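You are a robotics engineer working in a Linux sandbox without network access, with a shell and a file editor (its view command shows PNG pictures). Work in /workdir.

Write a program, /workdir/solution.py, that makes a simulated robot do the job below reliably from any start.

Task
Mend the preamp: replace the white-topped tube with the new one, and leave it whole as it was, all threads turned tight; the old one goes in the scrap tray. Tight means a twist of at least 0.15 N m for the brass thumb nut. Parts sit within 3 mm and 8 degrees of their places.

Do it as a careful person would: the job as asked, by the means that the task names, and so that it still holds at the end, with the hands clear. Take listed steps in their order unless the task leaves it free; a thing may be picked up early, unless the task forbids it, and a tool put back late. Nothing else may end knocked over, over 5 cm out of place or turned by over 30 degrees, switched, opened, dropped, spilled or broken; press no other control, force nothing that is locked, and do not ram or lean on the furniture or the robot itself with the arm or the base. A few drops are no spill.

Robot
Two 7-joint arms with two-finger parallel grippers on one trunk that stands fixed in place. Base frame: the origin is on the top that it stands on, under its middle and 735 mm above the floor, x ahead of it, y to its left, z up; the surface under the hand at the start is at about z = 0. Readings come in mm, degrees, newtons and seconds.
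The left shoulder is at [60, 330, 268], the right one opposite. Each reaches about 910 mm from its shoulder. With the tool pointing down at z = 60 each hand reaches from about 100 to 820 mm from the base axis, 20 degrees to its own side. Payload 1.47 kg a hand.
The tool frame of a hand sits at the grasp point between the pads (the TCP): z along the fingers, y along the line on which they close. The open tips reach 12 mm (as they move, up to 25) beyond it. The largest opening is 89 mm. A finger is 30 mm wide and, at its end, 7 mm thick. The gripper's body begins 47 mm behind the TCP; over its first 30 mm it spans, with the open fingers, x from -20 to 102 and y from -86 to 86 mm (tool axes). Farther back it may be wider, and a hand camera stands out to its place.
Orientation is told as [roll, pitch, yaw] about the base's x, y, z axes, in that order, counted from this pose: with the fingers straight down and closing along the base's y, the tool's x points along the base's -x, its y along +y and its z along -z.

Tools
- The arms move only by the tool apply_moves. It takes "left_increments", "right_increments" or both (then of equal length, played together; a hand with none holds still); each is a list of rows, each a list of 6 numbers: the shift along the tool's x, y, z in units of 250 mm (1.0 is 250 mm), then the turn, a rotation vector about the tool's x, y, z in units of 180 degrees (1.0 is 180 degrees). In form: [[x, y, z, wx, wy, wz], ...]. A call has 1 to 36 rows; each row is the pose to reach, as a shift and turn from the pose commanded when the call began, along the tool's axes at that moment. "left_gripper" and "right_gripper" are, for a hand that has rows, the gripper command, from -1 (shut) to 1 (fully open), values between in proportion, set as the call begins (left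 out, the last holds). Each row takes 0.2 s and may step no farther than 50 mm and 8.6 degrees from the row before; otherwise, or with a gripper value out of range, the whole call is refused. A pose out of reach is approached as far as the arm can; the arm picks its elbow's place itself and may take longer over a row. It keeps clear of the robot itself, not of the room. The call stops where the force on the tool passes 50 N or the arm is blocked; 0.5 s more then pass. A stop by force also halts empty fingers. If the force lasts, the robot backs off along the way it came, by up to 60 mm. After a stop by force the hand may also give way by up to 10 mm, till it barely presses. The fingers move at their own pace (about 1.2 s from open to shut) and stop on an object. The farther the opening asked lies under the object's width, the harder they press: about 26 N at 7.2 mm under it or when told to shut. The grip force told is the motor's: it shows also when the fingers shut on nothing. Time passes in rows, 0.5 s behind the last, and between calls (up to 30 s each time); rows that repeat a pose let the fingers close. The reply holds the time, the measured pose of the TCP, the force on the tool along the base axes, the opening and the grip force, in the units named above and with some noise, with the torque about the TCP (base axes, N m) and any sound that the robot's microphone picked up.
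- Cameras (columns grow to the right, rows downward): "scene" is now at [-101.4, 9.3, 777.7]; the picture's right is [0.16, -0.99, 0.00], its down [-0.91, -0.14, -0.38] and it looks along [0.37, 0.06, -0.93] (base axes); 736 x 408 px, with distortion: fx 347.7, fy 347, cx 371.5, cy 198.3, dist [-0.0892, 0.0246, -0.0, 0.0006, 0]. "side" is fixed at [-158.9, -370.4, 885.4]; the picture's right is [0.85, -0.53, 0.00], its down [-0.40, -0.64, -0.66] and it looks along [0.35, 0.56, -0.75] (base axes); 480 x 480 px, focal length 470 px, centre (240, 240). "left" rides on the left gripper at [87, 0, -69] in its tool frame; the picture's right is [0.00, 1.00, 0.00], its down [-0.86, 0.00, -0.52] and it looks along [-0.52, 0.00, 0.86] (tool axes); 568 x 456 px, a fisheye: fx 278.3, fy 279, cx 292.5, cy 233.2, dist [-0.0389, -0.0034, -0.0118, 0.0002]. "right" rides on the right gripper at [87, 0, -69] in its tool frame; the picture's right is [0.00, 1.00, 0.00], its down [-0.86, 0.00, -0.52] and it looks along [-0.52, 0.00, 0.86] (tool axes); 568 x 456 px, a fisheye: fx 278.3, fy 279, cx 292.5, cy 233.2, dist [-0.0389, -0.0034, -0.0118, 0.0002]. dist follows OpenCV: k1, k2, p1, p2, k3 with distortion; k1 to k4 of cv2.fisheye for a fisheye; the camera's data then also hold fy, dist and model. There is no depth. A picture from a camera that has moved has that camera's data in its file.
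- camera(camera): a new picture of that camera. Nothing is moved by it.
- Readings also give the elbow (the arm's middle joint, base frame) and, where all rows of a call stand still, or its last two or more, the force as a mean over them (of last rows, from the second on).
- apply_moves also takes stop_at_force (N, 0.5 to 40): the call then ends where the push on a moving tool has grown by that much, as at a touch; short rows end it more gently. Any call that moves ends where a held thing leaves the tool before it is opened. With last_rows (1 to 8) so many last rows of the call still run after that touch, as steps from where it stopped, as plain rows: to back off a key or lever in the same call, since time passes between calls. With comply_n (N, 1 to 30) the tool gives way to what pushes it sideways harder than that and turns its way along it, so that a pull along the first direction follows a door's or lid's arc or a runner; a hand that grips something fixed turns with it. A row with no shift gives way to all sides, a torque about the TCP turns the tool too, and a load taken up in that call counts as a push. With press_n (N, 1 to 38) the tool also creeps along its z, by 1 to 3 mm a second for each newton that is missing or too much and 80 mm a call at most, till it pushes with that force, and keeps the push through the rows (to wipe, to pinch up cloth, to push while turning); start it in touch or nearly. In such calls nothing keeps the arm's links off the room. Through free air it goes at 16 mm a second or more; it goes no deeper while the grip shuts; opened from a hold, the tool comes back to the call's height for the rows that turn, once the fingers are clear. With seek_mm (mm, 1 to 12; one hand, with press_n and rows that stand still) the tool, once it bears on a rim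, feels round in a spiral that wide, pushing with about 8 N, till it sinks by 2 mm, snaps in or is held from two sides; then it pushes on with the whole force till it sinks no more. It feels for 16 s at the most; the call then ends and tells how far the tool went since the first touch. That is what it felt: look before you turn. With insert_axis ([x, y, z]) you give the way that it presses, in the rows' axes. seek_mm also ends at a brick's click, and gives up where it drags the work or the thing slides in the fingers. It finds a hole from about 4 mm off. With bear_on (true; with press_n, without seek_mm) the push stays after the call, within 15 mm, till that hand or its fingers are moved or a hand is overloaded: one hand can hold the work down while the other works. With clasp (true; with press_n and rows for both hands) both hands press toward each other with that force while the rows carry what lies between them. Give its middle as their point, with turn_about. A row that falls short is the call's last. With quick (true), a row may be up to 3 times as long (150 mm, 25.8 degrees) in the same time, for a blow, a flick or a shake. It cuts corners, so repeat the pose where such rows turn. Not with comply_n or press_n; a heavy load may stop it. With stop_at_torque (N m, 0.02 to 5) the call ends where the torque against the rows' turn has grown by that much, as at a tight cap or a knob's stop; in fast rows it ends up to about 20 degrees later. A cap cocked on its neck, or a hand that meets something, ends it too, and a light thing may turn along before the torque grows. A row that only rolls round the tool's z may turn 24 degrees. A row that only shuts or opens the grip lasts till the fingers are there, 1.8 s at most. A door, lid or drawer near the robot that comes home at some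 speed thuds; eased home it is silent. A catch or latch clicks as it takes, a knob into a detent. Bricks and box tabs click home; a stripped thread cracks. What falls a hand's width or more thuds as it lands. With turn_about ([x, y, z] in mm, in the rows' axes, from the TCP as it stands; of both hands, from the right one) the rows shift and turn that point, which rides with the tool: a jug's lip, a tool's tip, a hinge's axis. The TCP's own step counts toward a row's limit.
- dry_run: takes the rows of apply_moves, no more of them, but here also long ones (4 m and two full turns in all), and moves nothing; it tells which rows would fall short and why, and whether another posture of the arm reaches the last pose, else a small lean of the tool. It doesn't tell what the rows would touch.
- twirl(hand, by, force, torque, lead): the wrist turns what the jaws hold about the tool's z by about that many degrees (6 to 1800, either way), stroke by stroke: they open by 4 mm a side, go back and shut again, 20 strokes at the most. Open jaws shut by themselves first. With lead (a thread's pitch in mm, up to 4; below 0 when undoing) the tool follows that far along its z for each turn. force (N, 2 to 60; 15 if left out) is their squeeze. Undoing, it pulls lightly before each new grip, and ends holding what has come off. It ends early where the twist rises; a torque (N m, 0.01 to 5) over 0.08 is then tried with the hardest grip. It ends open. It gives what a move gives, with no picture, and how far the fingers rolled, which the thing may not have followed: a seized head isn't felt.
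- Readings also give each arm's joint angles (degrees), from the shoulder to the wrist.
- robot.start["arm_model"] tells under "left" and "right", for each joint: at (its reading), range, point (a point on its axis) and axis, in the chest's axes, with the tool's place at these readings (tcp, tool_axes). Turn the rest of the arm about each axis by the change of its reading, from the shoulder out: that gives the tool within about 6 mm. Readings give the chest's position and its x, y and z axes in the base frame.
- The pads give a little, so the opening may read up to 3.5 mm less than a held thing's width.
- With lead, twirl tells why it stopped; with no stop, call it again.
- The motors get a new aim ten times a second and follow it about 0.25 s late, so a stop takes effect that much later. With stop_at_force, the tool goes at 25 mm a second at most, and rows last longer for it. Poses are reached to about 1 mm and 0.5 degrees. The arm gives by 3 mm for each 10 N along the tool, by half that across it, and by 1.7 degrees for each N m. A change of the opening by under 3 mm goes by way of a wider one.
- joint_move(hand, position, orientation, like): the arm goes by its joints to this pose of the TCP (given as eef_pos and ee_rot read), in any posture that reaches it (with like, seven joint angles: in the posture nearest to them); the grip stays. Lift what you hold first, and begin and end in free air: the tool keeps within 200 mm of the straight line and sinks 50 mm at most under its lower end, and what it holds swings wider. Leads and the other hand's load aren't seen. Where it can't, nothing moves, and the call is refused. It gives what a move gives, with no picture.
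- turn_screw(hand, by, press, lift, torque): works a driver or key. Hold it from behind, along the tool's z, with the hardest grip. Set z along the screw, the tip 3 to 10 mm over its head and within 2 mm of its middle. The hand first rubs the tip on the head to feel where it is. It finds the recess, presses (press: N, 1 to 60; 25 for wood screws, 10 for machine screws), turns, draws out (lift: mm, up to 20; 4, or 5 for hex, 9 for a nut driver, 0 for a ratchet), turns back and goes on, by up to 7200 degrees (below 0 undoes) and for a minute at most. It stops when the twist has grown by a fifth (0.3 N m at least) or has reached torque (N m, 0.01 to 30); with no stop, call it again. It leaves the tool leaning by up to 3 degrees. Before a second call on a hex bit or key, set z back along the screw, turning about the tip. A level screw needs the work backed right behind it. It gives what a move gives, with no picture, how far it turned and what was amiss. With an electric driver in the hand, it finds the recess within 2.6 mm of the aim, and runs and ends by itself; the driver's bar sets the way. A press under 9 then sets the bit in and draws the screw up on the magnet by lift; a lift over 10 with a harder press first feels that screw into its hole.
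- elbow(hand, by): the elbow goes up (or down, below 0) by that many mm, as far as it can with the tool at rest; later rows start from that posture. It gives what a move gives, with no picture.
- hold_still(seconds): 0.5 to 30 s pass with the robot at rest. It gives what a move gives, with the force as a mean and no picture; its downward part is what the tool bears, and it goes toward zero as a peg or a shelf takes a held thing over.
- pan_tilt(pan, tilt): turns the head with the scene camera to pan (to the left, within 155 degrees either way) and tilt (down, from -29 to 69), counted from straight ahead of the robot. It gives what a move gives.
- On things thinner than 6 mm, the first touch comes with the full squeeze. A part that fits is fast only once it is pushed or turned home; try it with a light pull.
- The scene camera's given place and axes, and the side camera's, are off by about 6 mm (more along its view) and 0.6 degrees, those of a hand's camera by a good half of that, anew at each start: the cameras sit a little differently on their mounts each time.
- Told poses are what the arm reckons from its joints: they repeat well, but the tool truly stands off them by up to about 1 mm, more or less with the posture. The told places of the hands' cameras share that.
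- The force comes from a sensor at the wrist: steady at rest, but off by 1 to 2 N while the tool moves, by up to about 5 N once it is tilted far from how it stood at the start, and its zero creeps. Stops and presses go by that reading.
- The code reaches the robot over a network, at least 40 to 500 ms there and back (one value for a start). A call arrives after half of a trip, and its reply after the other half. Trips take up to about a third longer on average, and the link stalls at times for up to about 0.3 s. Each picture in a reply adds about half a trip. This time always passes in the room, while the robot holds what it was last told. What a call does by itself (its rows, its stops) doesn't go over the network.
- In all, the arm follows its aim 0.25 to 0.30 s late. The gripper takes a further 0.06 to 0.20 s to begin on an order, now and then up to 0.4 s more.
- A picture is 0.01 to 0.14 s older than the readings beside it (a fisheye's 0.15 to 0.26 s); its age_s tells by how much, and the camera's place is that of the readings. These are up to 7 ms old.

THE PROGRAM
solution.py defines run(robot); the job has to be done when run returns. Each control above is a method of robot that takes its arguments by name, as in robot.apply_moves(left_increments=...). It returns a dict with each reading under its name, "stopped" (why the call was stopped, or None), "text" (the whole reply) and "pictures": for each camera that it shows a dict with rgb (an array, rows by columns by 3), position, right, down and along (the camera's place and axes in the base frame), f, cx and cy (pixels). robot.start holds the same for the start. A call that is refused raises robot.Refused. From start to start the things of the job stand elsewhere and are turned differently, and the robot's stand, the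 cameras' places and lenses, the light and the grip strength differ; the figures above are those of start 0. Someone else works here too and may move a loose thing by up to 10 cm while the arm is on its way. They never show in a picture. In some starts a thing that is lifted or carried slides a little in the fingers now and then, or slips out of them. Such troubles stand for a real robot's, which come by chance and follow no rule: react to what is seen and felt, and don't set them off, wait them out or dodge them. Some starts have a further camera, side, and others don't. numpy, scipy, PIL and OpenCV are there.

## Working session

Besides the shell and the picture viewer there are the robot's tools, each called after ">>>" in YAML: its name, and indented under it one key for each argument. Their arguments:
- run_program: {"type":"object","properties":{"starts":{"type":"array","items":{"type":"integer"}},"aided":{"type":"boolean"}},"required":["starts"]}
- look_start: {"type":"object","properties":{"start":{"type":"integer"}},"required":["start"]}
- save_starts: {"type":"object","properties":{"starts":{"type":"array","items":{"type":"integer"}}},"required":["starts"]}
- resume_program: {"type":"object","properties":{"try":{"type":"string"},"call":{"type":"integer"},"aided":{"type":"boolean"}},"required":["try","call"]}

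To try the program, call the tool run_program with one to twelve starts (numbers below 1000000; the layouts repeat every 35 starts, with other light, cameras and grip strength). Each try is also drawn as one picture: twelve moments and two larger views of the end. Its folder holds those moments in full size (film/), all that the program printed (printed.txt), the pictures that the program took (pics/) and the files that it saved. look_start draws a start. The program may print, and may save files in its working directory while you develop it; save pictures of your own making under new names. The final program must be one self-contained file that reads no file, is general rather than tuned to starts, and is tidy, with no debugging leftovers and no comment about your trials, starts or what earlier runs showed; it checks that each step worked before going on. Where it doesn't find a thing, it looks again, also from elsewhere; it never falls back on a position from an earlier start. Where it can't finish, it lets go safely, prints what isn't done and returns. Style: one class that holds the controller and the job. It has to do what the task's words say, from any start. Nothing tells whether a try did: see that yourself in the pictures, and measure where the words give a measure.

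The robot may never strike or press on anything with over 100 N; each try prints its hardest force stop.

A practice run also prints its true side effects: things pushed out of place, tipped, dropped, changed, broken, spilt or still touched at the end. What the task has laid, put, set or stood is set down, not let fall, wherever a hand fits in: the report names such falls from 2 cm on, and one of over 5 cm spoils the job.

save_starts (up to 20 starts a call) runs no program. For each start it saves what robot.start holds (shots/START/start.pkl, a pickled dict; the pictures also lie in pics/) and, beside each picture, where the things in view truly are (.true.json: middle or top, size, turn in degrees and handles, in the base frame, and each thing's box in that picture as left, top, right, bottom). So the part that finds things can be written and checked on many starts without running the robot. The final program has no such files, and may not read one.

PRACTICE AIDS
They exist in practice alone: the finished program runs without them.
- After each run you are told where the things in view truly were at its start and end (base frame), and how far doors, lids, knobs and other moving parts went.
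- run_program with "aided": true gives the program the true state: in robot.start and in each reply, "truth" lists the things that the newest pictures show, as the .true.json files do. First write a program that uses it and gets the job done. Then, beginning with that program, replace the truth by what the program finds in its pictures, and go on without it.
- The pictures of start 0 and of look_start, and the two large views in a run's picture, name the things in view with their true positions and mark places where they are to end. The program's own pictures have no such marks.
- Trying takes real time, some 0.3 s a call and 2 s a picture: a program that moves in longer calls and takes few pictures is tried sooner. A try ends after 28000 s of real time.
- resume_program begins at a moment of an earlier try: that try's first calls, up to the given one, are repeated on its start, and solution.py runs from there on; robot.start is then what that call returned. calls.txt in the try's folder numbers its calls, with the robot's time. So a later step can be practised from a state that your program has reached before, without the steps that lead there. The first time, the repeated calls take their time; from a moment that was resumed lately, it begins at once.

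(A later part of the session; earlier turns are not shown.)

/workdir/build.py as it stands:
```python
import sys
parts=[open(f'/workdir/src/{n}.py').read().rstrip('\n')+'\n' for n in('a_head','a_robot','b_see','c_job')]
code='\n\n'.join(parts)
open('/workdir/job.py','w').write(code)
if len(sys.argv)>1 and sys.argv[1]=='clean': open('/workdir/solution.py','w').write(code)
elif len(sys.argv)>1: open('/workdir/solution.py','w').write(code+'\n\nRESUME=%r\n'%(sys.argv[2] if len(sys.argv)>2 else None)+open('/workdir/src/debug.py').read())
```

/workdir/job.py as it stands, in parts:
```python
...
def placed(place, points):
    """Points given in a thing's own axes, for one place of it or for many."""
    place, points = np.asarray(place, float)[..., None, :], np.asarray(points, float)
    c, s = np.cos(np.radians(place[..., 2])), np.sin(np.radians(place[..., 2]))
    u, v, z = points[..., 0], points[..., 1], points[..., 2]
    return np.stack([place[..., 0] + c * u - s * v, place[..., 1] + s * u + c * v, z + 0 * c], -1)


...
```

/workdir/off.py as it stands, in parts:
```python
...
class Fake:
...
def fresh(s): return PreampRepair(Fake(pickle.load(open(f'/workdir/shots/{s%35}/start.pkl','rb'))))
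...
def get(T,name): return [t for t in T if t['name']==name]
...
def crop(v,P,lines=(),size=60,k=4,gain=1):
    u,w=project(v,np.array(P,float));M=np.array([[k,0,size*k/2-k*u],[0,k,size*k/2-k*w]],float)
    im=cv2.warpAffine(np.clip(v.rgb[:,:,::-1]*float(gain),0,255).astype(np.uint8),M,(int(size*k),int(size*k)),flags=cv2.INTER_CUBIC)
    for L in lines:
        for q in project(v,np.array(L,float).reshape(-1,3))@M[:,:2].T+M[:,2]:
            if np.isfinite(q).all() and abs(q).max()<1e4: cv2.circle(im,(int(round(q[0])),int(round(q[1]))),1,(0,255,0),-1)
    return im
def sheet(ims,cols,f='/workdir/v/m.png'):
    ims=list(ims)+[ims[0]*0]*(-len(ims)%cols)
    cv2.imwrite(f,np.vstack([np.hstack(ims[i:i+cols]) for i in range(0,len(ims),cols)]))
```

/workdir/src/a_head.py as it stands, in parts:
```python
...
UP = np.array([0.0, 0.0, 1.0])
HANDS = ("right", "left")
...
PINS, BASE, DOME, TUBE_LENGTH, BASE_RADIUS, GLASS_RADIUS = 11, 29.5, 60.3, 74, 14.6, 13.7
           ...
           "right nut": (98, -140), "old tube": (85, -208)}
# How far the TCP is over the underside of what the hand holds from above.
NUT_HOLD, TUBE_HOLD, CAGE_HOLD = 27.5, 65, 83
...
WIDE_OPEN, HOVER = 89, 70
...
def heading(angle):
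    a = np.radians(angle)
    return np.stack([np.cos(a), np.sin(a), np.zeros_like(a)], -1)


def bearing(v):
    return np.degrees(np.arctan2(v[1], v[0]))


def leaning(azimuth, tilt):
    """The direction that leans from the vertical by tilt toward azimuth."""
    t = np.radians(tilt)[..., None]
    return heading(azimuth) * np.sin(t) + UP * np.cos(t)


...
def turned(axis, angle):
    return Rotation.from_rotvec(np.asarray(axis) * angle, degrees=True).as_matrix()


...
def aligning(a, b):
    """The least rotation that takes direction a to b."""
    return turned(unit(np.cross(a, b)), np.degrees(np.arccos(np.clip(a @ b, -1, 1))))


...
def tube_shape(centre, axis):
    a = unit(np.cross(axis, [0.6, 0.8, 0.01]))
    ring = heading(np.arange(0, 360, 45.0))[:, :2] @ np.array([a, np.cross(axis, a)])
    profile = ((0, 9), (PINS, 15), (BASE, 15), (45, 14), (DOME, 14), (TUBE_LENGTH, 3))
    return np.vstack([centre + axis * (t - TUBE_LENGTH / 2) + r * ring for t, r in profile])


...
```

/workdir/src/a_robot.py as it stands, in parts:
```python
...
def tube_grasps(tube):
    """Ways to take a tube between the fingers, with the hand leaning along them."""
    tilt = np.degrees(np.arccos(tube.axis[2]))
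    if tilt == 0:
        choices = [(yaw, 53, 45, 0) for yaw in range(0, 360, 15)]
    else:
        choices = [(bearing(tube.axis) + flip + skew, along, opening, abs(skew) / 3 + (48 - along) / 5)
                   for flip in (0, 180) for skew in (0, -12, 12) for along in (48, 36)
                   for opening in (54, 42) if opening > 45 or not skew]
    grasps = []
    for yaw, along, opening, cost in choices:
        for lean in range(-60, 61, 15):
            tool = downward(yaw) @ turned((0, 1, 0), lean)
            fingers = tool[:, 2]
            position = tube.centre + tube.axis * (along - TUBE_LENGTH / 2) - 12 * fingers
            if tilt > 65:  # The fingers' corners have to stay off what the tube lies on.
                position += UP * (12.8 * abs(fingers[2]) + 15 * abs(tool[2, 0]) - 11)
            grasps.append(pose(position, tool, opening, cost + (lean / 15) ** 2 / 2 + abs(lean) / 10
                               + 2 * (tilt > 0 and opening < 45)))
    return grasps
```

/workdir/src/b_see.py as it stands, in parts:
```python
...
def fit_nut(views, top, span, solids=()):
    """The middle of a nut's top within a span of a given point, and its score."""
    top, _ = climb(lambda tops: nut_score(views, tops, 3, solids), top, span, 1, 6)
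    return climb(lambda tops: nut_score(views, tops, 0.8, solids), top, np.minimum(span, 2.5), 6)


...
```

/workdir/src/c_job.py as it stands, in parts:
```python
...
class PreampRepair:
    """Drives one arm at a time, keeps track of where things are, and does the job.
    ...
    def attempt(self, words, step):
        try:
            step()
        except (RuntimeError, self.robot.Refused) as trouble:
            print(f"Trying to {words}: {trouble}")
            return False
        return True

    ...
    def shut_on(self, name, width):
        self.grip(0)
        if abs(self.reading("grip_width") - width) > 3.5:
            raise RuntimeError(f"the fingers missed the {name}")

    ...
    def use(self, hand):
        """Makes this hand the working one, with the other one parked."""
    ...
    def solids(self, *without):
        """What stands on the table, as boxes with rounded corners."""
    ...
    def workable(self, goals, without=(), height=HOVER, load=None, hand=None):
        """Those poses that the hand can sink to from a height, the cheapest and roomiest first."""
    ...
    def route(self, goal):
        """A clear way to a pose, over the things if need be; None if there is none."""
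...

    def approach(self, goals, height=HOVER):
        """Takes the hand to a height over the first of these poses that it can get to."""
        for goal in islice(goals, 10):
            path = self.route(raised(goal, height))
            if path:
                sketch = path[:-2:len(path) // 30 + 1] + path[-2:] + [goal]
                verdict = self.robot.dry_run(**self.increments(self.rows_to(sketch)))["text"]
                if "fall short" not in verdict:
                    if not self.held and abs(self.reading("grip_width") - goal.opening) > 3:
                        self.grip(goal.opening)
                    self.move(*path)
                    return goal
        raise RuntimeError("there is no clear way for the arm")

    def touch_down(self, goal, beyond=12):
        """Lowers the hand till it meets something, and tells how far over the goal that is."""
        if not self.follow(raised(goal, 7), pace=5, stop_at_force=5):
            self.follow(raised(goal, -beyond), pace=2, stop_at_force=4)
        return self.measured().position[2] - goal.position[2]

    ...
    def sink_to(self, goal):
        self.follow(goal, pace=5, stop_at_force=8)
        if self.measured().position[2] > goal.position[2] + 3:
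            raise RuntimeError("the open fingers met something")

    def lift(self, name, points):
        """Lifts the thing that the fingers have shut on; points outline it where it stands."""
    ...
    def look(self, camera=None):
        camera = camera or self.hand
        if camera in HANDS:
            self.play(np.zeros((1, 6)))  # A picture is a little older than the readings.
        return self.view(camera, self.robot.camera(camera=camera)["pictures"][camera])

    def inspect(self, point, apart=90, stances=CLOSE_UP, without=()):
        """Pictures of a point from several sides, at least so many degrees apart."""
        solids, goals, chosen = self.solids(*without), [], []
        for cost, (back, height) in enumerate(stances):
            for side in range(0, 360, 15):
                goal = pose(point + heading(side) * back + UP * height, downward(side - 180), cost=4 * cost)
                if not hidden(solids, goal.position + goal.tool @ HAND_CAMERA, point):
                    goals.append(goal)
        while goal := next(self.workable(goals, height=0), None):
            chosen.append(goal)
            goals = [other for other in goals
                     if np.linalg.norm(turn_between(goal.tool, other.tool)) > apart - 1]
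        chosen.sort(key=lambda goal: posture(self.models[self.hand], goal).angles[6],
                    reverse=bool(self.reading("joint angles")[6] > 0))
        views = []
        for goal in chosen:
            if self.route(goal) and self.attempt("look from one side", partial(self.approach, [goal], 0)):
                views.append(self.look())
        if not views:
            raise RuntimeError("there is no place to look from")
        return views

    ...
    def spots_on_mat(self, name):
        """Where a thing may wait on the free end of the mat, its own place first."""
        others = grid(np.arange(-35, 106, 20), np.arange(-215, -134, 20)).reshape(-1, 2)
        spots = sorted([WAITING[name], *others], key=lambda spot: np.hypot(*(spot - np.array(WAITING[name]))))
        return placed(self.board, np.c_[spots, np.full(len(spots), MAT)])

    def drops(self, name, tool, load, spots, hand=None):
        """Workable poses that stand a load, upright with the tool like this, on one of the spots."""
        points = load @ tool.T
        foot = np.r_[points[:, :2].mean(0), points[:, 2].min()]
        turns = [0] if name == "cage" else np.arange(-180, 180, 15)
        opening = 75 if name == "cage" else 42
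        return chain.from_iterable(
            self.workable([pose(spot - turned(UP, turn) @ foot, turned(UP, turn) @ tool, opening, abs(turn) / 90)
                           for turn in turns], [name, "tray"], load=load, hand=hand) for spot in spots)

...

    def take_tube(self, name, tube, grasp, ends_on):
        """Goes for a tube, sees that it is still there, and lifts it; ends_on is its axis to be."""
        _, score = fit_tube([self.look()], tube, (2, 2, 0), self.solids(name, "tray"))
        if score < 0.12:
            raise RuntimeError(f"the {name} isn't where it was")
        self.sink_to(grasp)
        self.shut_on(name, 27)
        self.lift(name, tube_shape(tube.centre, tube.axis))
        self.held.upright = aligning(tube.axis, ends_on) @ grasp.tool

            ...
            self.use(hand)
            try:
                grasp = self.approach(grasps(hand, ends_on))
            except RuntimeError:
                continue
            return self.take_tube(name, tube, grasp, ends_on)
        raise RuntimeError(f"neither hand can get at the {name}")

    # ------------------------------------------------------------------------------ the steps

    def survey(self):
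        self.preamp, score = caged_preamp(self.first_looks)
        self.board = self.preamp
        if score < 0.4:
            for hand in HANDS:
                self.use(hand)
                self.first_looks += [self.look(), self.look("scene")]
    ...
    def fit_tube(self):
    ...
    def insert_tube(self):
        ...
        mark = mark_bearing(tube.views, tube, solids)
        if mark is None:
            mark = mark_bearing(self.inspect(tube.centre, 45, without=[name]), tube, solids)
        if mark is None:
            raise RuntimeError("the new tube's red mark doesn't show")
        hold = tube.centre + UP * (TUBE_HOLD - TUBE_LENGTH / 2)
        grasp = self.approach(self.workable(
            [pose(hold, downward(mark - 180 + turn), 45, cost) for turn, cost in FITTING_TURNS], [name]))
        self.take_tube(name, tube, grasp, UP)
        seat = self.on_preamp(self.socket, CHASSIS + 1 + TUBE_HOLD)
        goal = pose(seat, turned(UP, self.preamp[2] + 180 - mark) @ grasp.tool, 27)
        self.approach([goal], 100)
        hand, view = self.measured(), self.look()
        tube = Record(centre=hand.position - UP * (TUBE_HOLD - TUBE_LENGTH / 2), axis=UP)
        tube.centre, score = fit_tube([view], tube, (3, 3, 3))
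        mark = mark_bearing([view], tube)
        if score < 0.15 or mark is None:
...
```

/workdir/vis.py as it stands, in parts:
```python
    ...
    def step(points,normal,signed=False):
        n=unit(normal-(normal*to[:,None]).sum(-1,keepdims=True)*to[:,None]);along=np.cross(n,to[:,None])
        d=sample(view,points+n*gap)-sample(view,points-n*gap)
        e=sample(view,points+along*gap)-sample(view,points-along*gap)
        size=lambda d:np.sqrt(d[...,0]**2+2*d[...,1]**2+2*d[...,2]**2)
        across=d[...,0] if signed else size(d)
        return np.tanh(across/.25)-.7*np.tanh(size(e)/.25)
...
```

```bash
cd /workdir && python3 - <<'E'
s=open('src/a_robot.py').read()
old=s[s.index("        choices = [(bearing(tube.axis) + flip"):s.index("    grasps = []")]
s=s.replace(old,'''        choices = [(bearing(tube.axis) + flip + skew, along, opening, cost + (48 - along) / 7)
                   for flip in (0, 180) for along in (48, 36, 20)
                   for skew, opening, cost in ((0, 54, 0), (0, 42, 2), (0, 36, 5), (12, 46, 5), (-12, 46, 5))]
''')
s=s.replace('''cost + (lean / 15) ** 2 / 2 + abs(lean) / 10
                               + 2 * (tilt > 0 and opening < 45)))''','''cost + (lean / 15) ** 2 / 2 + abs(lean) / 10))''')
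s=s.replace("15 * abs(tool[2, 0]) - 11)","15 * abs(tool[2, 0]) - 10.5)")
open('src/a_robot.py','w').write(s)
c=open('src/c_job.py').read()
old=c[c.index("    def take_tube("):c.index("    # ------------------------------------------------------------------------------ the steps")]
c=c.replace(old,'''    def take_tube(self, name, tube, grasp, righting=np.eye(3)):
        """Sees that a tube is still under the hand, and lifts it; righting is the turn to give it later."""
        _, score = fit_tube([self.look()], tube, (2, 2, 0), self.solids(name, "tray"))
        if score < 0.12:
            raise RuntimeError(f"the {name} isn't where it was")
        self.sink_to(grasp)
        self.shut_on(name, 27)
        self.lift(name, tube_shape(tube.centre, tube.axis))
        self.held.upright = righting @ grasp.tool

    def carrying_grasps(self, name, tube, spots, hand, righting):
        shape = tube_shape(tube.centre, tube.axis)
        grasps = [grasp for grasp in tube_grasps(tube) if (righting @ grasp.tool)[2, 2] < -0.45]
        for grasp in self.workable(grasps, [name, "tray"], hand=hand):
            load = (shape - grasp.position) @ grasp.tool
            if any(self.drops(name, righting @ grasp.tool, load, spots[:4], hand)):
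                yield grasp

    def fetch_tube(self, name, tube, spots):
        """Lifts a tube so that it can be stood on one of the spots, or else be laid there."""
        rightings = [(0, aligning(tube.axis, UP))]
        if tube.axis[2] < 1:
            way = bearing(tube.axis)
            rightings.append((14, turned(UP, LYING_WAY - way) @ aligning(tube.axis, heading(way))))
        plans = []
        for extra, righting in rightings:
            for hand in HANDS[:1 if name in self.fitted else 2]:
                if best := next(self.carrying_grasps(name, tube, spots, hand, righting), None):
                    plans.append((best.cost + extra + 2 * (hand != self.hand), hand, righting))
        for _, hand, righting in sorted(plans, key=lambda plan: plan[0]):
            self.use(hand)
            if grasp := self.go_over(self.carrying_grasps(name, tube, spots, hand, righting)):
                return self.take_tube(name, tube, grasp, righting)
        raise RuntimeError(f"neither hand can get at the {name}")

''')
c=c.replace('''    def approach(self, goals, height=HOVER):
        """Takes the hand to a height over the first of these poses that it can get to."""
''','''    def go_over(self, goals, height=HOVER):
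        """Takes the hand to a height over the first of these poses that it can get to, if any."""
''')
c=c.replace('''                    return goal
        raise RuntimeError("there is no clear way for the arm")
''','''                    return goal
        return None

    def approach(self, goals, height=HOVER):
        if goal := self.go_over(goals, height):
            return goal
        raise RuntimeError("there is no clear way for the arm")
''')
c=c.replace('''        views = []
        for goal in chosen:
            if self.route(goal) and self.attempt("look from one side", partial(self.approach, [goal], 0)):
                views.append(self.look())
''','''        views = [self.look() for goal in chosen if self.go_over([goal], 0)]
''')
c=c.replace("self.take_tube(name, tube, grasp, UP)","self.take_tube(name, tube, grasp)")
c=c.replace('''        opening = 75 if name == "cage" else 42
''','''        opening = 75 if name == "cage" else 42
        rate = 0.1 if "tube" in name and np.ptp(points[:, 2]) < TUBE_LENGTH / 2 else 0.01
''').replace("opening, abs(turn) / 90)","opening, rate * abs(turn))")
open('src/c_job.py','w').write(c)
s=open('src/a_head.py').read()
s=s.replace('''# How far the TCP is over''','''LYING_WAY = 180  # A tube that is laid there with its top this way is easy to stand up.
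# How far the TCP is over''')
open('src/a_head.py','w').write(s)
E
cat > src/debug.py <<'E'
import pickle,time,os
np.set_printoptions(precision=1,suppress=True,linewidth=220)
LOG=open('log.txt','w',buffering=1)
def log(*a): print(*a,file=LOG)
class Spy:
    def __init__(s,r): s.r=r;s.start=r.start;s.Refused=r.Refused;s.n=0;s.job=None;s.truth=None
    def __getattr__(s,name):
        def f(**kw):
            s.n+=1
            try: rep=getattr(s.r,name)(**kw)
            except s.Refused as e: log(s.n,name,'REFUSED',e);raise
            h=kw.get('hand') or s.job.hand
            if rep.get('truth'): s.truth=rep['truth']
            if name=='dry_run':
                if 'fall short' in rep['text']: log(s.n,'dry',rep['text'][:230])
            elif name=='camera':
                j=s.job;p=dict(rep['pictures'][kw['camera']]);p['state']={k:v for k,v in j.readings.items() if k not in('pictures','text','arm_model','truth')};p['truth']=rep.get('truth');p['job']=state(j)
                pickle.dump(p,open(f'v{s.n:04d}.pkl','wb'));log(s.n,'PIC',kw['camera'])
            else:
                o={k.split('_',1)[-1] if 'gripper' in k else k:(round(v,2) if np.isscalar(v) and not isinstance(v,str) else len(v)) for k,v in kw.items() if k not in('position','orientation','hand','like')}
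                n=o.pop(h+'_increments','J');snd=[l for l in rep['text'].split('\n') if 'heard' in l]
                log(s.n,f"t{rep['time']:.0f}",h[0],n,o or '',np.array(rep[h+'_eef_pos']),np.array(rep[h+'_ee_rot']).round(),'F',np.array(rep[h+'_force']),'Mz',rep[h+'_moment'][2],'w',rep[h+'_grip_width'],'q',np.round(rep[h+'_joint angles']).astype(int),('STOP '+rep['stopped'][:110]) if rep['stopped'] else '',*snd)
            return rep
        return f
KEYS=('mounts','hand','aim','held','preamp','board','socket','fitted','loose','last_seen')
def state(j): return {k:getattr(j,k) for k in KEYS}
def brief(x):
    if isinstance(x,Record): return '{'+' '.join(f'{k}={np.round(v,2).tolist()}' for k,v in vars(x).items() if k in('centre','axis','score','place'))+'}'
    if isinstance(x,tuple): return ' '.join(map(brief,x))
    return str(x if x is None else np.round(x,2).tolist())
def traced(name):
    f=globals()[name]
    def g(*a,**k):
        traced.depth+=1
        try: r=f(*a,**k)
        finally: traced.depth-=1
        if traced.depth==0: log('   =',name,brief(r))
        return r
    globals()[name]=g
traced.depth=0
for _n in('fit_nut','fit_tube','fit_place','spot_tube','spot_nut','spot_cage','spot_tray','whiteness','mark_bearing','caged_preamp'): traced(_n)
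def run(robot):
    spy=Spy(robot);skip=[]
    if RESUME:
        saved=pickle.load(open(RESUME,'rb'));spy.start={**saved['start'],**robot.start,'pictures':{}};spy.n=saved['n'];skip=saved['done']
    job=spy.job=PreampRepair(spy)
    if RESUME: vars(job).update(saved['job'])
    done=list(skip);attempt=job.attempt
    def logged(words,step):
        if words in skip: return True
        log('##',words,'after call',spy.n,time.strftime('%H:%M:%S'),'preamp',job.preamp)
        pickle.dump(dict(job=state(job),n=spy.n,done=done,start={k:v for k,v in spy.start.items() if k!='pictures'}),open(f's{spy.n:04d}.pkl','wb'))
        def told():
            try: step()
            except RuntimeError as e: log('!!',e);raise
        ok=attempt(words,told)
        if ok and 'draw back' not in words and not words.endswith(' down'): done.append(words)
        if spy.truth: log('   truth',[(t['name'][:9],*t.get('centre',t.get('top')),t.get('yaw'),t.get('tilt')) for t in spy.truth if 'shirt' not in t['name'] and 'leaf' not in t['name']].__repr__().replace('.0','').replace("'",''))
        return ok
    job.attempt=logged
    job.run()
E
python3 build.py dev; cat > t9.py <<'E'
from off import *
for C in((195,150),(245,250)):
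  j=fresh(0);j.preamp=j.board=np.r_[C,0.];name='new tube';spots=j.spots_on_mat(name)
  for az in range(0,360,30):
    n=Record(centre=spots[0]+UP*14,axis=leaning(np.array(float(az)),np.array(91.)));o=''
    for h in HANDS:
        g=next(j.carrying_grasps(name,n,spots,h,aligning(n.axis,UP)),None)
        o+=f' {h[0]} '+(f'c{g.cost:.0f} l{np.degrees(np.arccos(-g.tool[2,2])):.0f}' if g else '-')
    print(C,az,o,end=' |')
  print()
E
python3 t9.py
```

```text
(195, 150) 0  r - l - |(195, 150) 30  r - l - |(195, 150) 60  r - l - |(195, 150) 90  r - l - |(195, 150) 120  r c25 l30 l - |(195, 150) 150  r c7 l30 l c7 l30 |(195, 150) 180  r c5 l30 l c5 l30 |(195, 150) 210  r - l c5 l30 |(195, 150) 240  r - l c5 l30 |(195, 150) 270  r c18 l30 l c15 l30 |(195, 150) 300  r - l - |(195, 150) 330  r - l - |
(245, 250) 0  r - l - |(245, 250) 30  r - l - |(245, 250) 60  r - l - |(245, 250) 90  r - l - |(245, 250) 120  r c25 l30 l - |(245, 250) 150  r c7 l30 l - |(245, 250) 180  r c5 l30 l c5 l30 |(245, 250) 210  r c10 l30 l c5 l30 |(245, 250) 240  r - l c5 l30 |(245, 250) 270  r c18 l30 l c15 l30 |(245, 250) 300  r - l - |(245, 250) 330  r - l - |
```

>>> run_program:
  starts: [0]
  aided: true

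```text
start 0: the program ran to its end; ended at 1240 s after 559 calls; force stops 0; side effects: none; picture: runs/020_start0/film.png
truly, at the start (base frame, mm): tube cage middle [195.0, 150.0, 81.0], turned -90.0 degrees; tube middle [195.0, 176.0, 77.0], turned -90.0 degrees; tube middle [87.0, 220.0, 37.0], turned 159.0 degrees; brass thumb nut middle [195.0, 218.0, 129.0], turned -90.0 degrees; brass thumb nut middle [195.0, 82.0, 129.0], turned -90.0 degrees; white-topped tube middle [195.0, 124.0, 77.0], turned -90.0 degrees; scrap tray top [229.0, -220.0, 4.0], turned -89.0 degrees; teal band t-shirt middle [405.0, 572.0, 36.0], its own corners (two of the hem, then the upper outer ends) [[326.0, 572.0, 2.0], [398.0, 583.0, 2.0], [452.0, 479.0, 1.0], [350.0, 655.0, 1.0]], the middle of its top edge [487.0, 559.0, 5.0], 19% lying open; preamp leaflet middle [511.0, 132.0, 133.0], turned -94.0 degrees; tube preamp middle [219.0, 150.0, 72.0], turned -90.0 degrees; preamp board middle [225.0, 150.0, 12.0], turned -90.0 degrees
truly, at the end (base frame, mm): tube cage middle [154.0, -66.0, 49.0], turned -89.0 degrees; tube middle [195.0, 176.0, 77.0], turned -90.0 degrees; tube middle [195.0, 124.0, 77.0], turned -86.0 degrees; brass thumb nut middle [244.0, 11.0, 16.0], turned -117.0 degrees; brass thumb nut middle [220.0, -25.0, 16.0], turned 119.0 degrees; white-topped tube middle [231.0, -217.0, 41.0], turned -90.0 degrees; scrap tray top [229.0, -220.0, 4.0], turned -89.0 degrees; tube preamp middle [219.0, 150.0, 72.0], turned -90.0 degrees; preamp board middle [225.0, 150.0, 12.0], turned -90.0 degrees; preamp leaflet middle [511.0, 132.0, 133.0], turned -94.0 degrees; orange band t-shirt middle [395.0, -272.0, 36.0], its own corners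 (two of the hem, then the upper outer ends) [[474.0, -273.0, 2.0], [402.0, -283.0, 2.0], [348.0, -180.0, 1.0], [450.0, -355.0, 1.0]], the middle of its top edge [313.0, -259.0, 5.0], 19% lying open; scrap tray middle [229.0, -220.0, 14.0], turned -89.0 degrees
Trying to find the preamp and the tray: the nuts don't show
Trying to stand the new tube ready: neither hand can get at the new tube
Trying to fit the new tube: the arm fell short
Trying to fit the new tube: the new tube doesn't show in its socket
Trying to fit the new tube: the new tube doesn't show in its socket
Trying to put the cage back: the cage isn't to be seen
Trying to put the cage back: there is no clear way for the arm
Trying to put the cage back: there is no clear way for the arm
Trying to put the cage back: there is no clear way for the arm
Trying to put the cage back: there is no clear way for the arm
Trying to move the hands clear: there is no clear way for the arm
Not done: put the cage back; tighten the right nut; tighten the left nut
```

```bash
cd /workdir && cat > lg.sh <<'E'
#!/bin/bash
# lg.sh RUN FROM TO : compact log lines between call numbers
awk -v a=$2 -v b=$3 '{if($1~/^[0-9]+$/)n=$1} n>=a&&n<=b' runs/$1/log.txt | grep -v ' PIC \|   truth' | sed 's/\[ */[/g; s/  */ /g; s/\. / /g; s/\.\]/]/g' | cut -c1-${4:-170}
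E
chmod +x lg.sh; grep '^##\|^!!' runs/020_start0/log.txt | cut -c1-120; ./lg.sh 020_start0 1 100 | grep -v ' [rl] 1 \['
```

```text
## find the preamp and the tray after call 0 19:02:32 preamp None
!! the nuts don't show
## draw back after call 38 19:03:19 preamp [195.2 150.3  -0.5]
## find the preamp and the tray after call 39 19:03:20 preamp [195.2 150.3  -0.5]
## stand the new tube ready after call 80 19:04:26 preamp [194.8 149.1  -0. ]
!! neither hand can get at the new tube
## draw back after call 98 19:05:00 preamp [194.8 149.1  -0. ]
## stand the new tube ready after call 99 19:05:00 preamp [194.8 149.1  -0. ]
## take off the left nut after call 160 19:06:37 preamp [194.8 149.1  -0. ]
## take off the right nut after call 228 19:08:43 preamp [194.8 149.1  -0. ]
## take off the cage after call 302 19:10:54 preamp [194.8 149.1  -0. ]
## put the old tube in the tray after call 333 19:11:34 preamp [194.5 147.9   0.5]
## fit the new tube after call 382 19:12:47 preamp [194.5 148.3   0.1]
!! the arm fell short
## draw back after call 419 19:13:46 preamp [194.5 148.3   0.1]
## fit the new tube after call 420 19:13:47 preamp [194.5 148.3   0.1]
!! the new tube doesn't show in its socket
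## draw back after call 437 19:14:02 preamp [194.5 148.4   0.2]
## fit the new tube after call 438 19:14:03 preamp [194.5 148.4   0.2]
!! the new tube doesn't show in its socket
## draw back after call 479 19:14:44 preamp [194.6 148.5   0.1]
## fit the new tube after call 480 19:14:45 preamp [194.6 148.5   0.1]
## put the cage back after call 496 19:15:00 preamp [194.5 148.4   0.1]
!! the cage isn't to be seen
## draw back after call 549 19:16:49 preamp [194.5 148.4   0.1]
## put the cage back after call 550 19:16:55 preamp [194.5 148.4   0.1]
!! there is no clear way for the arm
## draw back after call 551 19:16:57 preamp [194.5 148.4   0.1]
## put the cage back after call 552 19:16:57 preamp [194.5 148.4   0.1]
!! there is no clear way for the arm
## draw back after call 553 19:16:58 preamp [194.5 148.4   0.1]
## put the cage back after call 554 19:16:59 preamp [194.5 148.4   0.1]
!! there is no clear way for the arm
## draw back after call 555 19:17:00 preamp [194.5 148.4   0.1]
## put the cage back after call 556 19:17:01 preamp [194.5 148.4   0.1]
!! there is no clear way for the arm
## draw back after call 557 19:17:02 preamp [194.5 148.4   0.1]
## move the hands clear after call 558 19:17:03 preamp [194.5 148.4   0.1]
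!! there is no clear way for the arm
1 t4 r J [358 -438.3 378.3] [0 0 160] F [0.3 0.3 -0.2] Mz 0.0 w 88.8 q [-19 -30 -1 120 0 90 0] 
2 t8 l J [386.3 481.9 420.9] [0 0 -155] F [0.1 0 0.2] Mz 0.0 w 88.8 q [-26 -20 0 105 0 95 0] 
3 dry left hand would fall short: row 16, 17 (row 16: the arm would meet the robot's body; short by 1.0 mm and 13.0 degrees; another posture of the arm reaches the last p
5 t15 l 22 [244.5 148.7 258.4] [0 -0 108] F [-0.1 0.5 -0.4] Mz 0.01 w 88.8 q [18 -48 20 148 15 78 -44] 
6 t17 l 5 [189.7 129.4 223.8] [0 -0 90] F [0.1 0.1 0 ] Mz 0.01 w 88.8 q [28 -53 23 155 19 76 -52] 
10 t25 l 22 [209.1 146.3 223 ] [0 0 172] F [-0.2 -0.1 0.1] Mz 0.0 w 88.8 q [5 -62 34 155 30 83 11] 
11 t27 l 3 [210.6 147.9 223 ] [0 -0 180] F [-0.1 0.2 -0.3] Mz 0.0 w 88.8 q [3 -63 35 155 31 84 17] 
15 t34 l 14 [191.8 168 223.4] [0 -0 -90] F [0 -0.1 -0.1] Mz 0.0 w 88.8 q [-16 -84 40 156 41 103 89] 
 = fit_nut [194.38, 78.48, 136.0] 0.7
 = fit_nut [195.59, 212.8, 136.0] 0.33
 = fit_nut [197.86, 81.52, 136.0] 0.62
 = fit_nut [199.73, 217.52, 136.0] 0.48
 = fit_nut [194.89, 87.19, 136.0] 0.36
 = fit_nut [196.26, 222.33, 136.0] 0.68
19 t42 l 22 [385.9 482.5 421.7] [-0 -0 -155] F [-0.3 0.1 -0.6] Mz 0.0 w 88.8 q [-32 -20 6 105 2 95 -2] 
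20 t46 l J [-468.2 576.8 160.3] [0 0 -25] F [0.3 -0.1 -0.2] Mz 0.0 w 88.8 q [-152 25 -4 95 2 60 -1] 
21 t48 r J [360 -28.5 366.4] [0 0 -135] F [-0.3 0.3 -0.4] Mz 0.0 w 88.8 q [45 -10 0 105 0 85 0] 
23 t55 r 22 [213.4 120.6 235.4] [0 0 102] F [-0.1 0.3 0.3] Mz 0.01 w 88.8 q [51 1 20 114 0 65 150] 
24 t57 r 3 [194.9 128.7 222.7] [0 0 90] F [0.2 0.4 -0.3] Mz 0.01 w 88.8 q [52 2 22 115 -1 63 164] 
28 t64 r 15 [214.7 149.9 223 ] [0 0 180] F [0.3 0.4 0.1] Mz 0.01 w 88.8 q [48 8 25 109 -4 64 75] 
32 t70 r 14 [195 170.4 223.3] [-0 -0 -90] F [-0.1 -0.3 0.1] Mz 0.01 w 88.8 q [48 11 29 106 -6 65 -11] 
36 t77 r 14 [175.6 150.2 223.5] [0 0 0] F [0.3 0 -0.4] Mz 0.01 w 88.8 q [41 6 36 112 -4 63 -101] 
 = fit_nut [198.43, 80.42, 136.0] 0.51
 = fit_nut [198.53, 210.75, 136.0] 0.25
 = fit_nut [196.95, 87.64, 136.0] 0.3
 = fit_nut [197.94, 217.74, 136.0] 0.38
 = fit_nut [190.89, 86.59, 136.0] 0.24
 = fit_nut [191.14, 217.55, 136.0] 0.48
 = fit_nut [191.36, 80.3, 136.0] 0.3
 = fit_nut [191.07, 209.93, 136.0] 0.43
!! the nuts don't show
## draw back after call 38 19:03:19 preamp [195.2 150.3 -0.5]
39 t81 r 3 [175.5 149.9 259.4] [0 0 0] F [-0.2 -0.1 -0.4] Mz 0.01 w 88.8 q [41 4 37 108 -2 69 -102] 
## find the preamp and the tray after call 39 19:03:20 preamp [195.2 150.3 -0.5]
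 = caged_preamp [192.0, 150.0, 0.0] 4.760000228881836
41 t87 r 22 [325.9 27.6 340.2] [0 0 -99] F [0.1 0 0.1] Mz 0.01 w 88.8 q [27 -8 24 106 3 80 -30] 
42 t90 r 9 [360.6 -30.3 366.5] [-0 0 -135] F [-0.1 0.5 0.1] Mz 0.02 w 88.8 q [21 -11 21 106 4 85 -4] 
43 t92 r J [357.3 -439.2 378.6] [0 0 160] F [-0.3 0.3 0 ] Mz 0.02 w 88.8 q [-20 -30 0 120 0 90 0] 
44 t97 l J [385.3 482.2 421 ] [0 0 -155] F [-0.2 -0.1 -0.3] Mz -0.01 w 88.8 q [-25 -20 0 105 0 95 0] 
45 dry left hand would fall short: row 16, 17 (row 16: the arm would meet the robot's body; short by 1.0 mm and 13.0 degrees; another posture of the arm reaches the last 
47 t105 l 22 [247.5 149.7 258.8] [-0 0 108] F [0.1 -0.1 -0.5] Mz 0.0 w 88.8 q [18 -48 20 148 15 78 -44] 
48 t107 l 5 [192.7 129.6 223.6] [-0 -0 90] F [-0.1 -0.1 -0.2] Mz -0.01 w 88.8 q [29 -53 22 156 18 76 -52] 
52 t115 l 22 [211 147.9 222.8] [0 0 173] F [-0.3 -0.5 -0.5] Mz -0.01 w 88.8 q [5 -61 34 155 30 83 11] 
53 t117 l 3 [212.5 149.9 223 ] [0 0 -180] F [-0.1 0 0.3] Mz -0.01 w 88.8 q [3 -62 35 155 31 84 17] 
57 t123 l 14 [192.7 169.7 223.3] [-0 -0 -90] F [0.4 -0.3 -0.3] Mz -0.01 w 88.8 q [-17 -84 40 156 41 103 89] 
 = fit_nut [194.62, 82.43, 136.0] 0.71
 = fit_nut [195.87, 217.3, 136.0] 0.3
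 = fit_nut [194.15, 82.04, 136.0] 0.64
 = fit_nut [195.75, 218.31, 136.0] 0.47
 = fit_nut [194.42, 83.17, 136.0] 0.31
 = fit_nut [195.83, 218.51, 136.0] 0.63
61 t132 l 22 [385.3 481.9 421.7] [-0 0 -155] F [-0.1 0 -0.1] Mz 0.0 w 88.8 q [-33 -20 6 105 2 95 -2] 
62 t135 l J [-467.6 574.8 159.9] [-0 -0 -25] F [0.1 0 0 ] Mz 0.0 w 88.8 q [-152 25 -4 95 2 60 -1] 
63 t138 r J [360.8 -30.8 366 ] [0 0 -135] F [-0.1 0.4 -0.1] Mz 0.0 w 88.8 q [45 -10 0 105 0 85 0] 
65 t145 r 22 [239.2 116.4 263 ] [-0 0 -36] F [0.4 0.1 0 ] Mz 0.02 w 88.8 q [57 1 11 110 0 69 -76] 
66 t149 r 9 [174.5 151.4 222.6] [0 0 -0] F [-0.2 0.3 -0.1] Mz 0.01 w 88.8 q [60 5 16 112 -2 63 -102] 
70 t155 r 14 [195.5 171 223.1] [-0 -0 -90] F [-0.2 -0.1 0 ] Mz 0.02 w 88.8 q [63 10 12 106 -2 65 -14] 
74 t162 r 14 [215.1 151.3 223.3] [-0 0 180] F [-0.2 0.2 0.2] Mz 0.0 w 88.8 q [65 7 7 109 -1 64 73] 
78 t169 r 15 [195.3 130.7 223 ] [-0 0 90] F [0.6 0.4 -0.3] Mz 0.01 w 88.8 q [67 2 7 115 0 63 164] 
 = fit_nut [191.29, 80.24, 136.0] 0.35
 = fit_nut [190.74, 209.79, 136.0] 0.4
 = fit_nut [190.86, 86.65, 136.0] 0.2
 = fit_nut [191.13, 217.92, 136.0] 0.47
 = fit_nut [196.99, 87.9, 136.0] 0.32
 = fit_nut [198.24, 217.84, 136.0] 0.34
 = fit_nut [198.43, 80.59, 136.0] 0.5
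 = fit_nut [198.43, 210.53, 136.0] 0.25
 = fit_place [194.75, 149.08, -0.11] 0.21
 = spot_tray {centre=[229.92, -218.85, 28.0]}
 = spot_tube {centre=[87.15, 220.68, 37.0] axis=[0.0, 0.0, 1.0] score=0.25}
## stand the new tube ready after call 80 19:04:26 preamp [194.8 149.1 -0 ]
82 t191 r 5 [97.1 182 157.3] [0 0 105] F [0 0.2 -0.1] Mz 0.0 w 88.8 q [73 13 13 113 -4 54 163] 
86 t198 r 20 [174.2 243.7 196.6] [0 0 -165] F [0.3 -0.2 0.1] Mz 0.01 w 88.8 q [62 25 20 91 -9 66 70] 
90 t207 r 22 [139.1 211 301 ] [0 0 -29] F [0 0.1 0.1] Mz -0.01 w 88.8 q [47 17 41 88 -11 79 -62] 
91 t209 r 5 [136.1 207.3 227.4] [0 0 -15] F [0 0.1 0.2] Mz -0.01 w 88.8 q [47 17 39 100 -12 67 -75] 
 = spot_tube {centre=[85.16, 218.8, 37.55] axis=[-0.2, -0.05, 0.98] score=0.25}
95 t221 r 22 [339.1 17.3 358.6] [0 0 -115] F [-0.1 0.2 -0.2] Mz 0.0 w 88.8 q [28 -7 22 102 3 84 -16] 
96 t223 r 6 [360.2 -29.5 366.3] [-0 0 -135] F [-0.2 -0.1 -0.2] Mz 0.0 w 88.8 q [24 -11 19 105 4 85 -3] 
97 t225 r J [357.6 -439.4 378 ] [-0 0 160] F [-0.3 0.1 -0.1] Mz -0.01 w 88.8 q [-20 -30 0 120 0 90 0] 
98 t229 l J [386.3 481.7 421.5] [0 0 -155] F [0.3 -0.1 -0.6] Mz 0.0 w 88.8 q [-25 -20 0 105 0 95 0] 
!! neither hand can get at the new tube
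## draw back after call 98 19:05:00 preamp [194.8 149.1 -0 ]
99 t231 l 2 [386.2 482 421.5] [0 0 -155] F [0.3 0.1 -0.7] Mz -0.01 w 88.8 q [-25 -20 0 105 0 95 0] 
## stand the new tube ready after call 99 19:05:00 preamp [194.8 149.1 -0 ]
```

View /workdir/runs/020_start0/film.png

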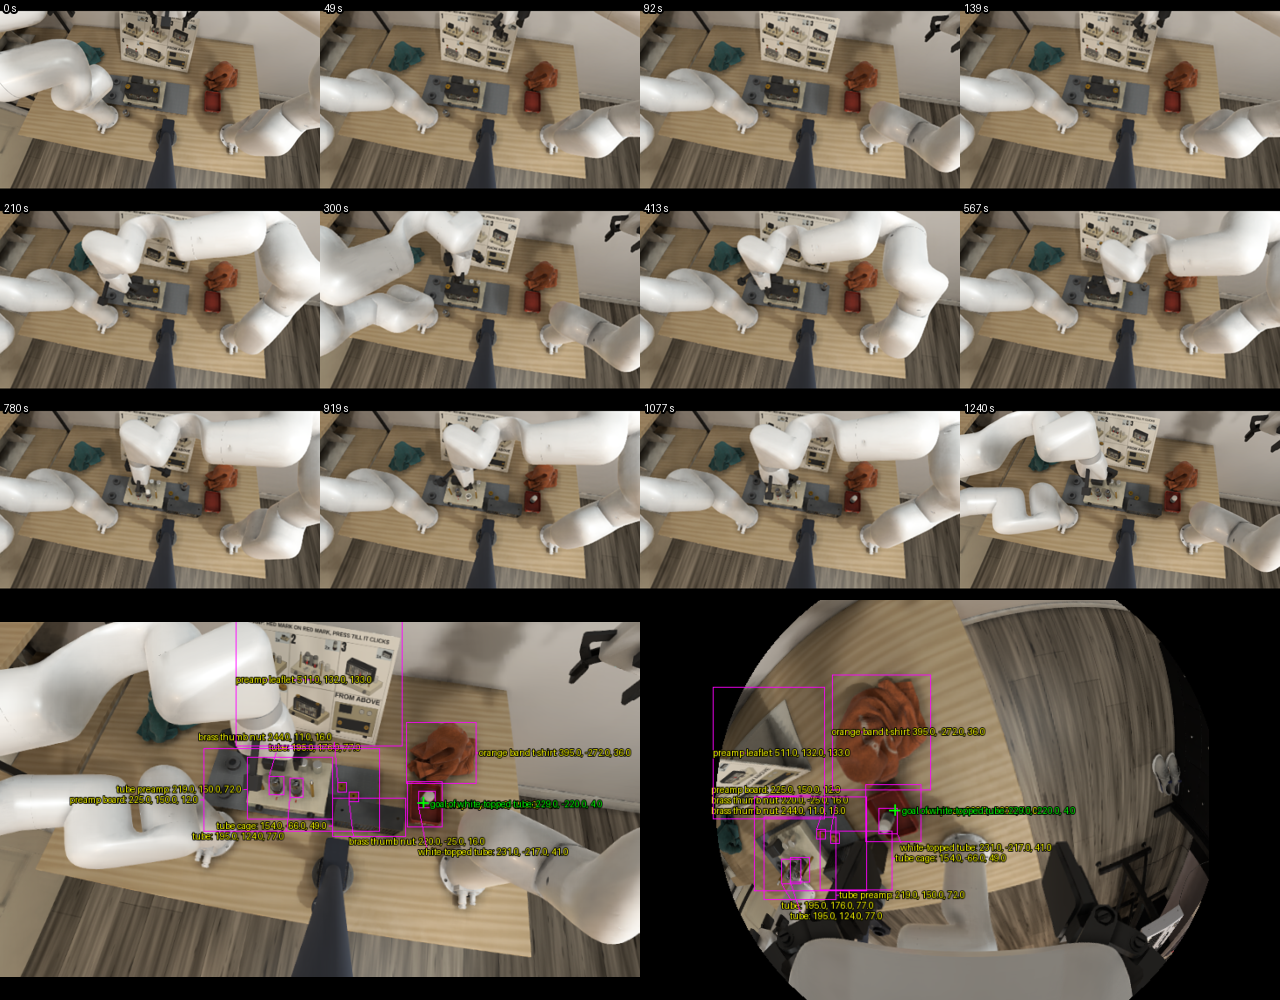

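```bash
cd /workdir && sed -i "s/| cut -c1/| sed 's\/ q \\\\[.*\\\\] \\\\(STOP\\\\|heard\\\\|\$\\\\)\/ \\\\1\/' | cut -c1/" lg.sh && cat lg.sh && ./lg.sh 020_start0 100 180 150| grep -v ' [rl] 1 \['; echo ...; ./lg.sh 020_start0 214 228 150;  cat > t9.py <<'E'
from off import *
def vload(run,n):
    p=pickle.load(open(f'/workdir/runs/{run}/v{n:04d}.pkl','rb'));j=fresh(int(run.split('start')[1]));vars(j).update(p['job']);return j,load(j,f'/workdir/runs/{run}/v{n:04d}.pkl',j.hand)
open('off.py','a').write('''
def vload(run,n,j=None):
    f=f'/workdir/runs/{run}/v{n:04d}.pkl'
    if j is None:
        j=PreampRepair(Fake({**pickle.load(open('/workdir/shots/0/start.pkl','rb')),'pictures':{}}));vars(j).update(pickle.load(open(f,'rb'))['job'])
    return j,load(j,f,j.hand)
def vlist(run,a,b): return [n for n in sorted(int(f[-8:-4]) for f in glob.glob(f'/workdir/runs/{run}/v*.pkl')) if a<=n<=b]
''')
ims=[]
for n in (68,72,76,80):
    j,v=vload('020_start0',n)
    for p in placed(j.preamp,[[0,-68,136],[0,68,136]]):
        top,s=fit_nut([v],p,(15,15,0));ims.append(crop(v,top,[top+heading(np.arange(0,360,30.))*r for r in(2.9,12.2)],size=70,k=2.6))
sheet(ims,8)
E
python3 t9.py
```

```text
#!/bin/bash
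# lg.sh RUN FROM TO : compact log lines between call numbers
awk -v a=$2 -v b=$3 '{if($1~/^[0-9]+$/)n=$1} n>=a&&n<=b' runs/$1/log.txt | grep -v ' PIC \|   truth' | sed 's/\[ */[/g; s/  */ /g; s/\. / /g; s/\.\]/]/g' | sed 's/ q \[.*\] \(STOP\|heard\|$\)/ \1/' | cut -c1-${4:-170}
101 t233 l 2 [386.4 482 421.5] [-0 -0 -155] F [0 0.1 -0.9] Mz -0.01 w 88.8 
102 t237 l J [-468.4 575.9 160.3] [0 -0 -25] F [-0.4 0.1 -0.7] Mz 0.0 w 88.8 
103 t240 r J [360.2 -29.1 366.1] [0 0 -135] F [0.2 0.4 0.2] Mz 0.0 w 88.8 
105 t246 r 22 [173.7 184.6 312.1] [0 0 -30] F [-0.3 -0.3 -0.1] Mz 0.01 w 88.8 
106 t248 r 6 [133.6 206.1 228.4] [0 0 -15] F [-0.2 0.1 -0.2] Mz 0.01 w 88.8 
110 t257 r 22 [170.2 240.6 300.8] [0 0 -158] F [0.2 0.1 0.1] Mz 0.0 w 88.8 
111 t259 r 5 [172.4 242.3 198.7] [0 0 -165] F [0 -0.3 -0.3] Mz -0.01 w 88.8 
115 t267 r 22 [95.6 180.2 157.9] [-0 -0 105] F [-0.2 -0.4 0.3] Mz -0.01 w 88.8 
 = spot_tube {centre=[84.87, 218.83, 37.0] axis=[0.0, 0.0, 1.0] score=0.24}
119 t281 r 22 [354.5 -17.3 357.3] [-0 0 -140] F [-0.2 0.8 0.2] Mz 0.0 w 88.8 
120 t283 r 2 [360.8 -30.6 365.9] [-0 -0 -135] F [0 -0.1 -0.3] Mz 0.0 w 88.8 
121 t286 r J [358.4 -438.7 378.9] [-0 -0 160] F [-0.3 0.2 0 ] Mz 0.01 w 88.8 
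122 t290 l J [385.8 482.2 421.8] [-0 -0 -155] F [0 -0.1 -0.5] Mz 0.0 w 88.8 
124 t293 l 1 {'gripper': 0.01} [385.8 482.1 421.8] [-0 -0 -155] F [-0.1 -0.4 -0.5] Mz -0.01 w 45.1 
125 t300 l 22 [215.5 170.3 229.4] [-2 -19 122] F [0 0.2 -1.2] Mz 0.0 w 45.1 
126 t303 l 13 [84.6 211.8 133.3] [-0 -30 75] F [0.1 0.6 -1.5] Mz 0.0 w 45.1 
 = fit_tube [87.25, 221.67, 37.0] 0.32
129 t309 l 14 {'stop_at_force': 8} [83.9 212.9 62.8] [-0 -30 75] F [0.3 0.8 -1.6] Mz 0.01 w 45.1 
130 t311 l 1 {'gripper': -1.0} [84 212.9 62.9] [-0 -30 75] F [0.3 0.6 -1.4] Mz 0.02 w 26.6 
131 t313 l 6 [84.1 212 78.5] [-0 -30 75] F [0.1 0.3 -2.1] Mz 0.0 w 26.6 
132 t315 l 4 [83.9 212.7 133.6] [-0 -30 75] F [0 0.2 -2 ] Mz 0.0 w 26.6 
133 t317 l 4 [84.1 213.1 153.1] [-0 -30 75] F [0.1 1 -2 ] Mz 0.0 w 26.6 
135 t323 l 19 [278.6 -64.5 140.7] [0 -30 75] F [0.1 0.8 -1.5] Mz -0.01 w 26.6 
136 t327 l 13 {'stop_at_force': 5} [278.3 -64.9 78.5] [0 -30 75] F [0.5 0.5 -1.6] Mz 0.03 w 26.6 
137 t329 l 10 {'stop_at_force': 4} [279.1 -65.2 74.2] [0 -30 75] F [0.6 1 -0.8] Mz 0.03 w 26.6 STOP stopped in row 5 (left hand): the force on the too
138 t330 l 1 {'gripper': -0.13} [279 -65.2 74.1] [0 -30 75] F [0.4 0.5 -1.6] Mz 0.02 w 38.9 
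139 t333 l 5 [278.8 -64.2 144.7] [0 -30 75] F [0.3 0.7 -1.9] Mz 0.01 w 38.9 
141 t336 l 1 {'gripper': 1.0} [278.8 -64.2 144.3] [0 -30 75] F [0.5 0.5 -1.8] Mz 0.02 w 88.8 
142 t341 l 22 [462 259.8 345 ] [-4 -12 153] F [-0.3 -0.2 -0.6] Mz -0.02 w 88.8 
143 t345 l 16 [386.8 481.8 420.2] [0 0 -155] F [0.1 -0.5 -0.7] Mz -0.01 w 88.8 
144 t350 l J [-467.7 576.4 160.3] [0 -0 -25] F [0.1 -0.4 -0.3] Mz -0.01 w 88.8 
145 t353 r J [360.3 -30.1 365.8] [0 -0 -135] F [0.1 0.4 0.2] Mz 0.02 w 88.8 
147 t361 r 22 [256.3 -144.5 148.3] [0 0 75] F [-0.7 0.1 0.1] Mz 0.03 w 88.8 
152 t371 r 22 [343.6 5.1 180.9] [-0 -0 -135] F [-0.5 0.1 0.2] Mz 0.01 w 88.8 
153 t372 r 2 [343.3 4.9 148.9] [-0 0 -135] F [-0.3 0.2 0 ] Mz 0.01 w 88.8 
157 t380 r 22 [216.4 4.8 148.4] [0 0 -45] F [-0.4 0.5 0.3] Mz 0.03 w 88.8 
 = spot_tube {centre=[279.98, -57.6, 46.0] axis=[0.0, 0.0, 1.0] score=0.31}
## take off the left nut after call 160 19:06:37 preamp [194.8 149.1 -0 ]
162 t388 r 1 {'gripper': 0.01} [216.2 4.9 148.8] [0 0 -45] F [-0.2 0.3 0.5] Mz 0.01 w 45.1 
163 t390 r 8 [194.4 217.3 194.6] [0 0 -64] F [-0.5 0.2 -0.3] Mz 0.02 w 45.1 
167 t399 r 22 [194.9 217 194.3] [-0 0 144] F [-0.6 0 0.2] Mz 0.02 w 45.1 
168 t401 r 5 [194.6 217 194.1] [-0 0 116] F [-0.3 -0.2 0.3] Mz 0.02 w 45.1 
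 = fit_nut [194.57, 216.88, 136.18] 0.65
171 t404 r 2 [194.6 216.7 180.8] [-0 -0 116] F [-0.4 0.1 -0.3] Mz 0.03 w 45.1 
172 t407 r 6 {'stop_at_force': 8} [194.7 217.1 151.2] [-0 0 116] F [-0.4 0 0.1] Mz 0.03 w 45.1 
173 t409 r 1 {'gripper': -1.0} [194.8 217.1 151.4] [-0 0 116] F [-0.9 -0.4 0.1] Mz -0.02 w 23.7 
174 t411 r 8 [194.4 217.7 151.9] [-0 0 -64] F [0 3.3 0 ] Mz 0.04 w 23.3 
175 t413 r 1 {'gripper': -0.24} [194.6 216.7 151.9] [0 0 -64] F [-0.8 0.3 0 ] Mz 0.01 w 33.7 
176 t416 r 8 [194.4 217.5 152.2] [0 0 116] F [-0.5 0.4 0.3] Mz 0.03 w 33.7 
177 t417 r 1 {'gripper': -1.0} [194.9 216.7 152 ] [0 0 116] F [-0.3 0.4 0.4] Mz 0.0 w 23.3 
178 t420 r 8 [193.9 218.1 152.5] [-0 0 -63] F [-0.2 3.4 0.5] Mz 0.0 w 23.3 
179 t422 r 1 {'gripper': -0.24} [195 216.9 152.4] [0 0 -64] F [-0.5 0.3 0.2] Mz 0.01 w 33.7 
180 t424 r 8 [195.1 216.7 152.4] [0 -0 116] F [-0.1 -0.1 -0.3] Mz 0.03 w 33.7 
...
214 t501 r 8 [194.5 217.1 156.7] [0 -0 -64] F [-0.2 0.4 0.1] Mz 0.01 w 23.3 
215 t503 r 1 {'gripper': -0.24} [194.5 217.1 156.6] [0 -0 -64] F [-0.1 0.3 0.3] Mz 0.02 w 34.4 
216 t505 r 8 [194.7 216.6 157 ] [0 -0 116] F [-0.3 0.1 0 ] Mz 0.02 w 34.4 
217 t507 r 1 {'gripper': -1.0} [194.6 216.9 156.6] [0 -0 116] F [-2.1 -1 0.3] Mz 0.02 w 23.3 
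218 t510 r 8 [194.7 217 157.1] [0 -0 -64] F [-0.1 0.3 0.3] Mz 0.01 w 23.3 
219 t512 r 6 {'stop_at_force': 5} [194.5 216.8 161.9] [0 -0 -64] F [-0.3 0.4 -0.4] Mz 0.02 w 23.3 
220 t515 r 6 [194.5 216.8 178.5] [0 -0 -64] F [-0.5 0.4 -0.5] Mz 0.02 w 23.3 
221 t516 r 4 [194.8 217.1 232.4] [0 -0 -64] F [-0.2 0.2 -0.6] Mz 0.01 w 23.3 
222 t518 r 2 [194.7 216.9 233.1] [0 -0 -64] F [-0.2 0.2 -0.9] Mz 0.02 w 23.3 
224 t522 r 11 [242.1 8.8 104.9] [-0 0 -94] F [-0.4 0.1 -0.5] Mz 0.02 w 23.3 
225 t526 r 13 {'stop_at_force': 5} [242.8 9.8 42.9] [-0 0 -94] F [0.1 0 -0.3] Mz 0.01 w 23.3 
226 t528 r 10 {'stop_at_force': 4} [242.8 10.3 37.3] [-0 0 -94] F [-0.6 -0.1 0.6] Mz 0.02 w 23.3 STOP stopped in row 6 (right hand): the force on the 
227 t530 r 1 {'gripper': -0.21} [242.8 10.3 37.2] [-0 0 -94] F [-0.5 -0.1 0.2] Mz 0.02 w 35.5 
228 t532 r 5 [242.9 10 107.3] [-0 0 -94] F [-0.7 -0.2 0 ] Mz 0.03 w 35.5 
## take off the right nut after call 228 19:08:43 preamp [194.8 149.1 -0 ]
```

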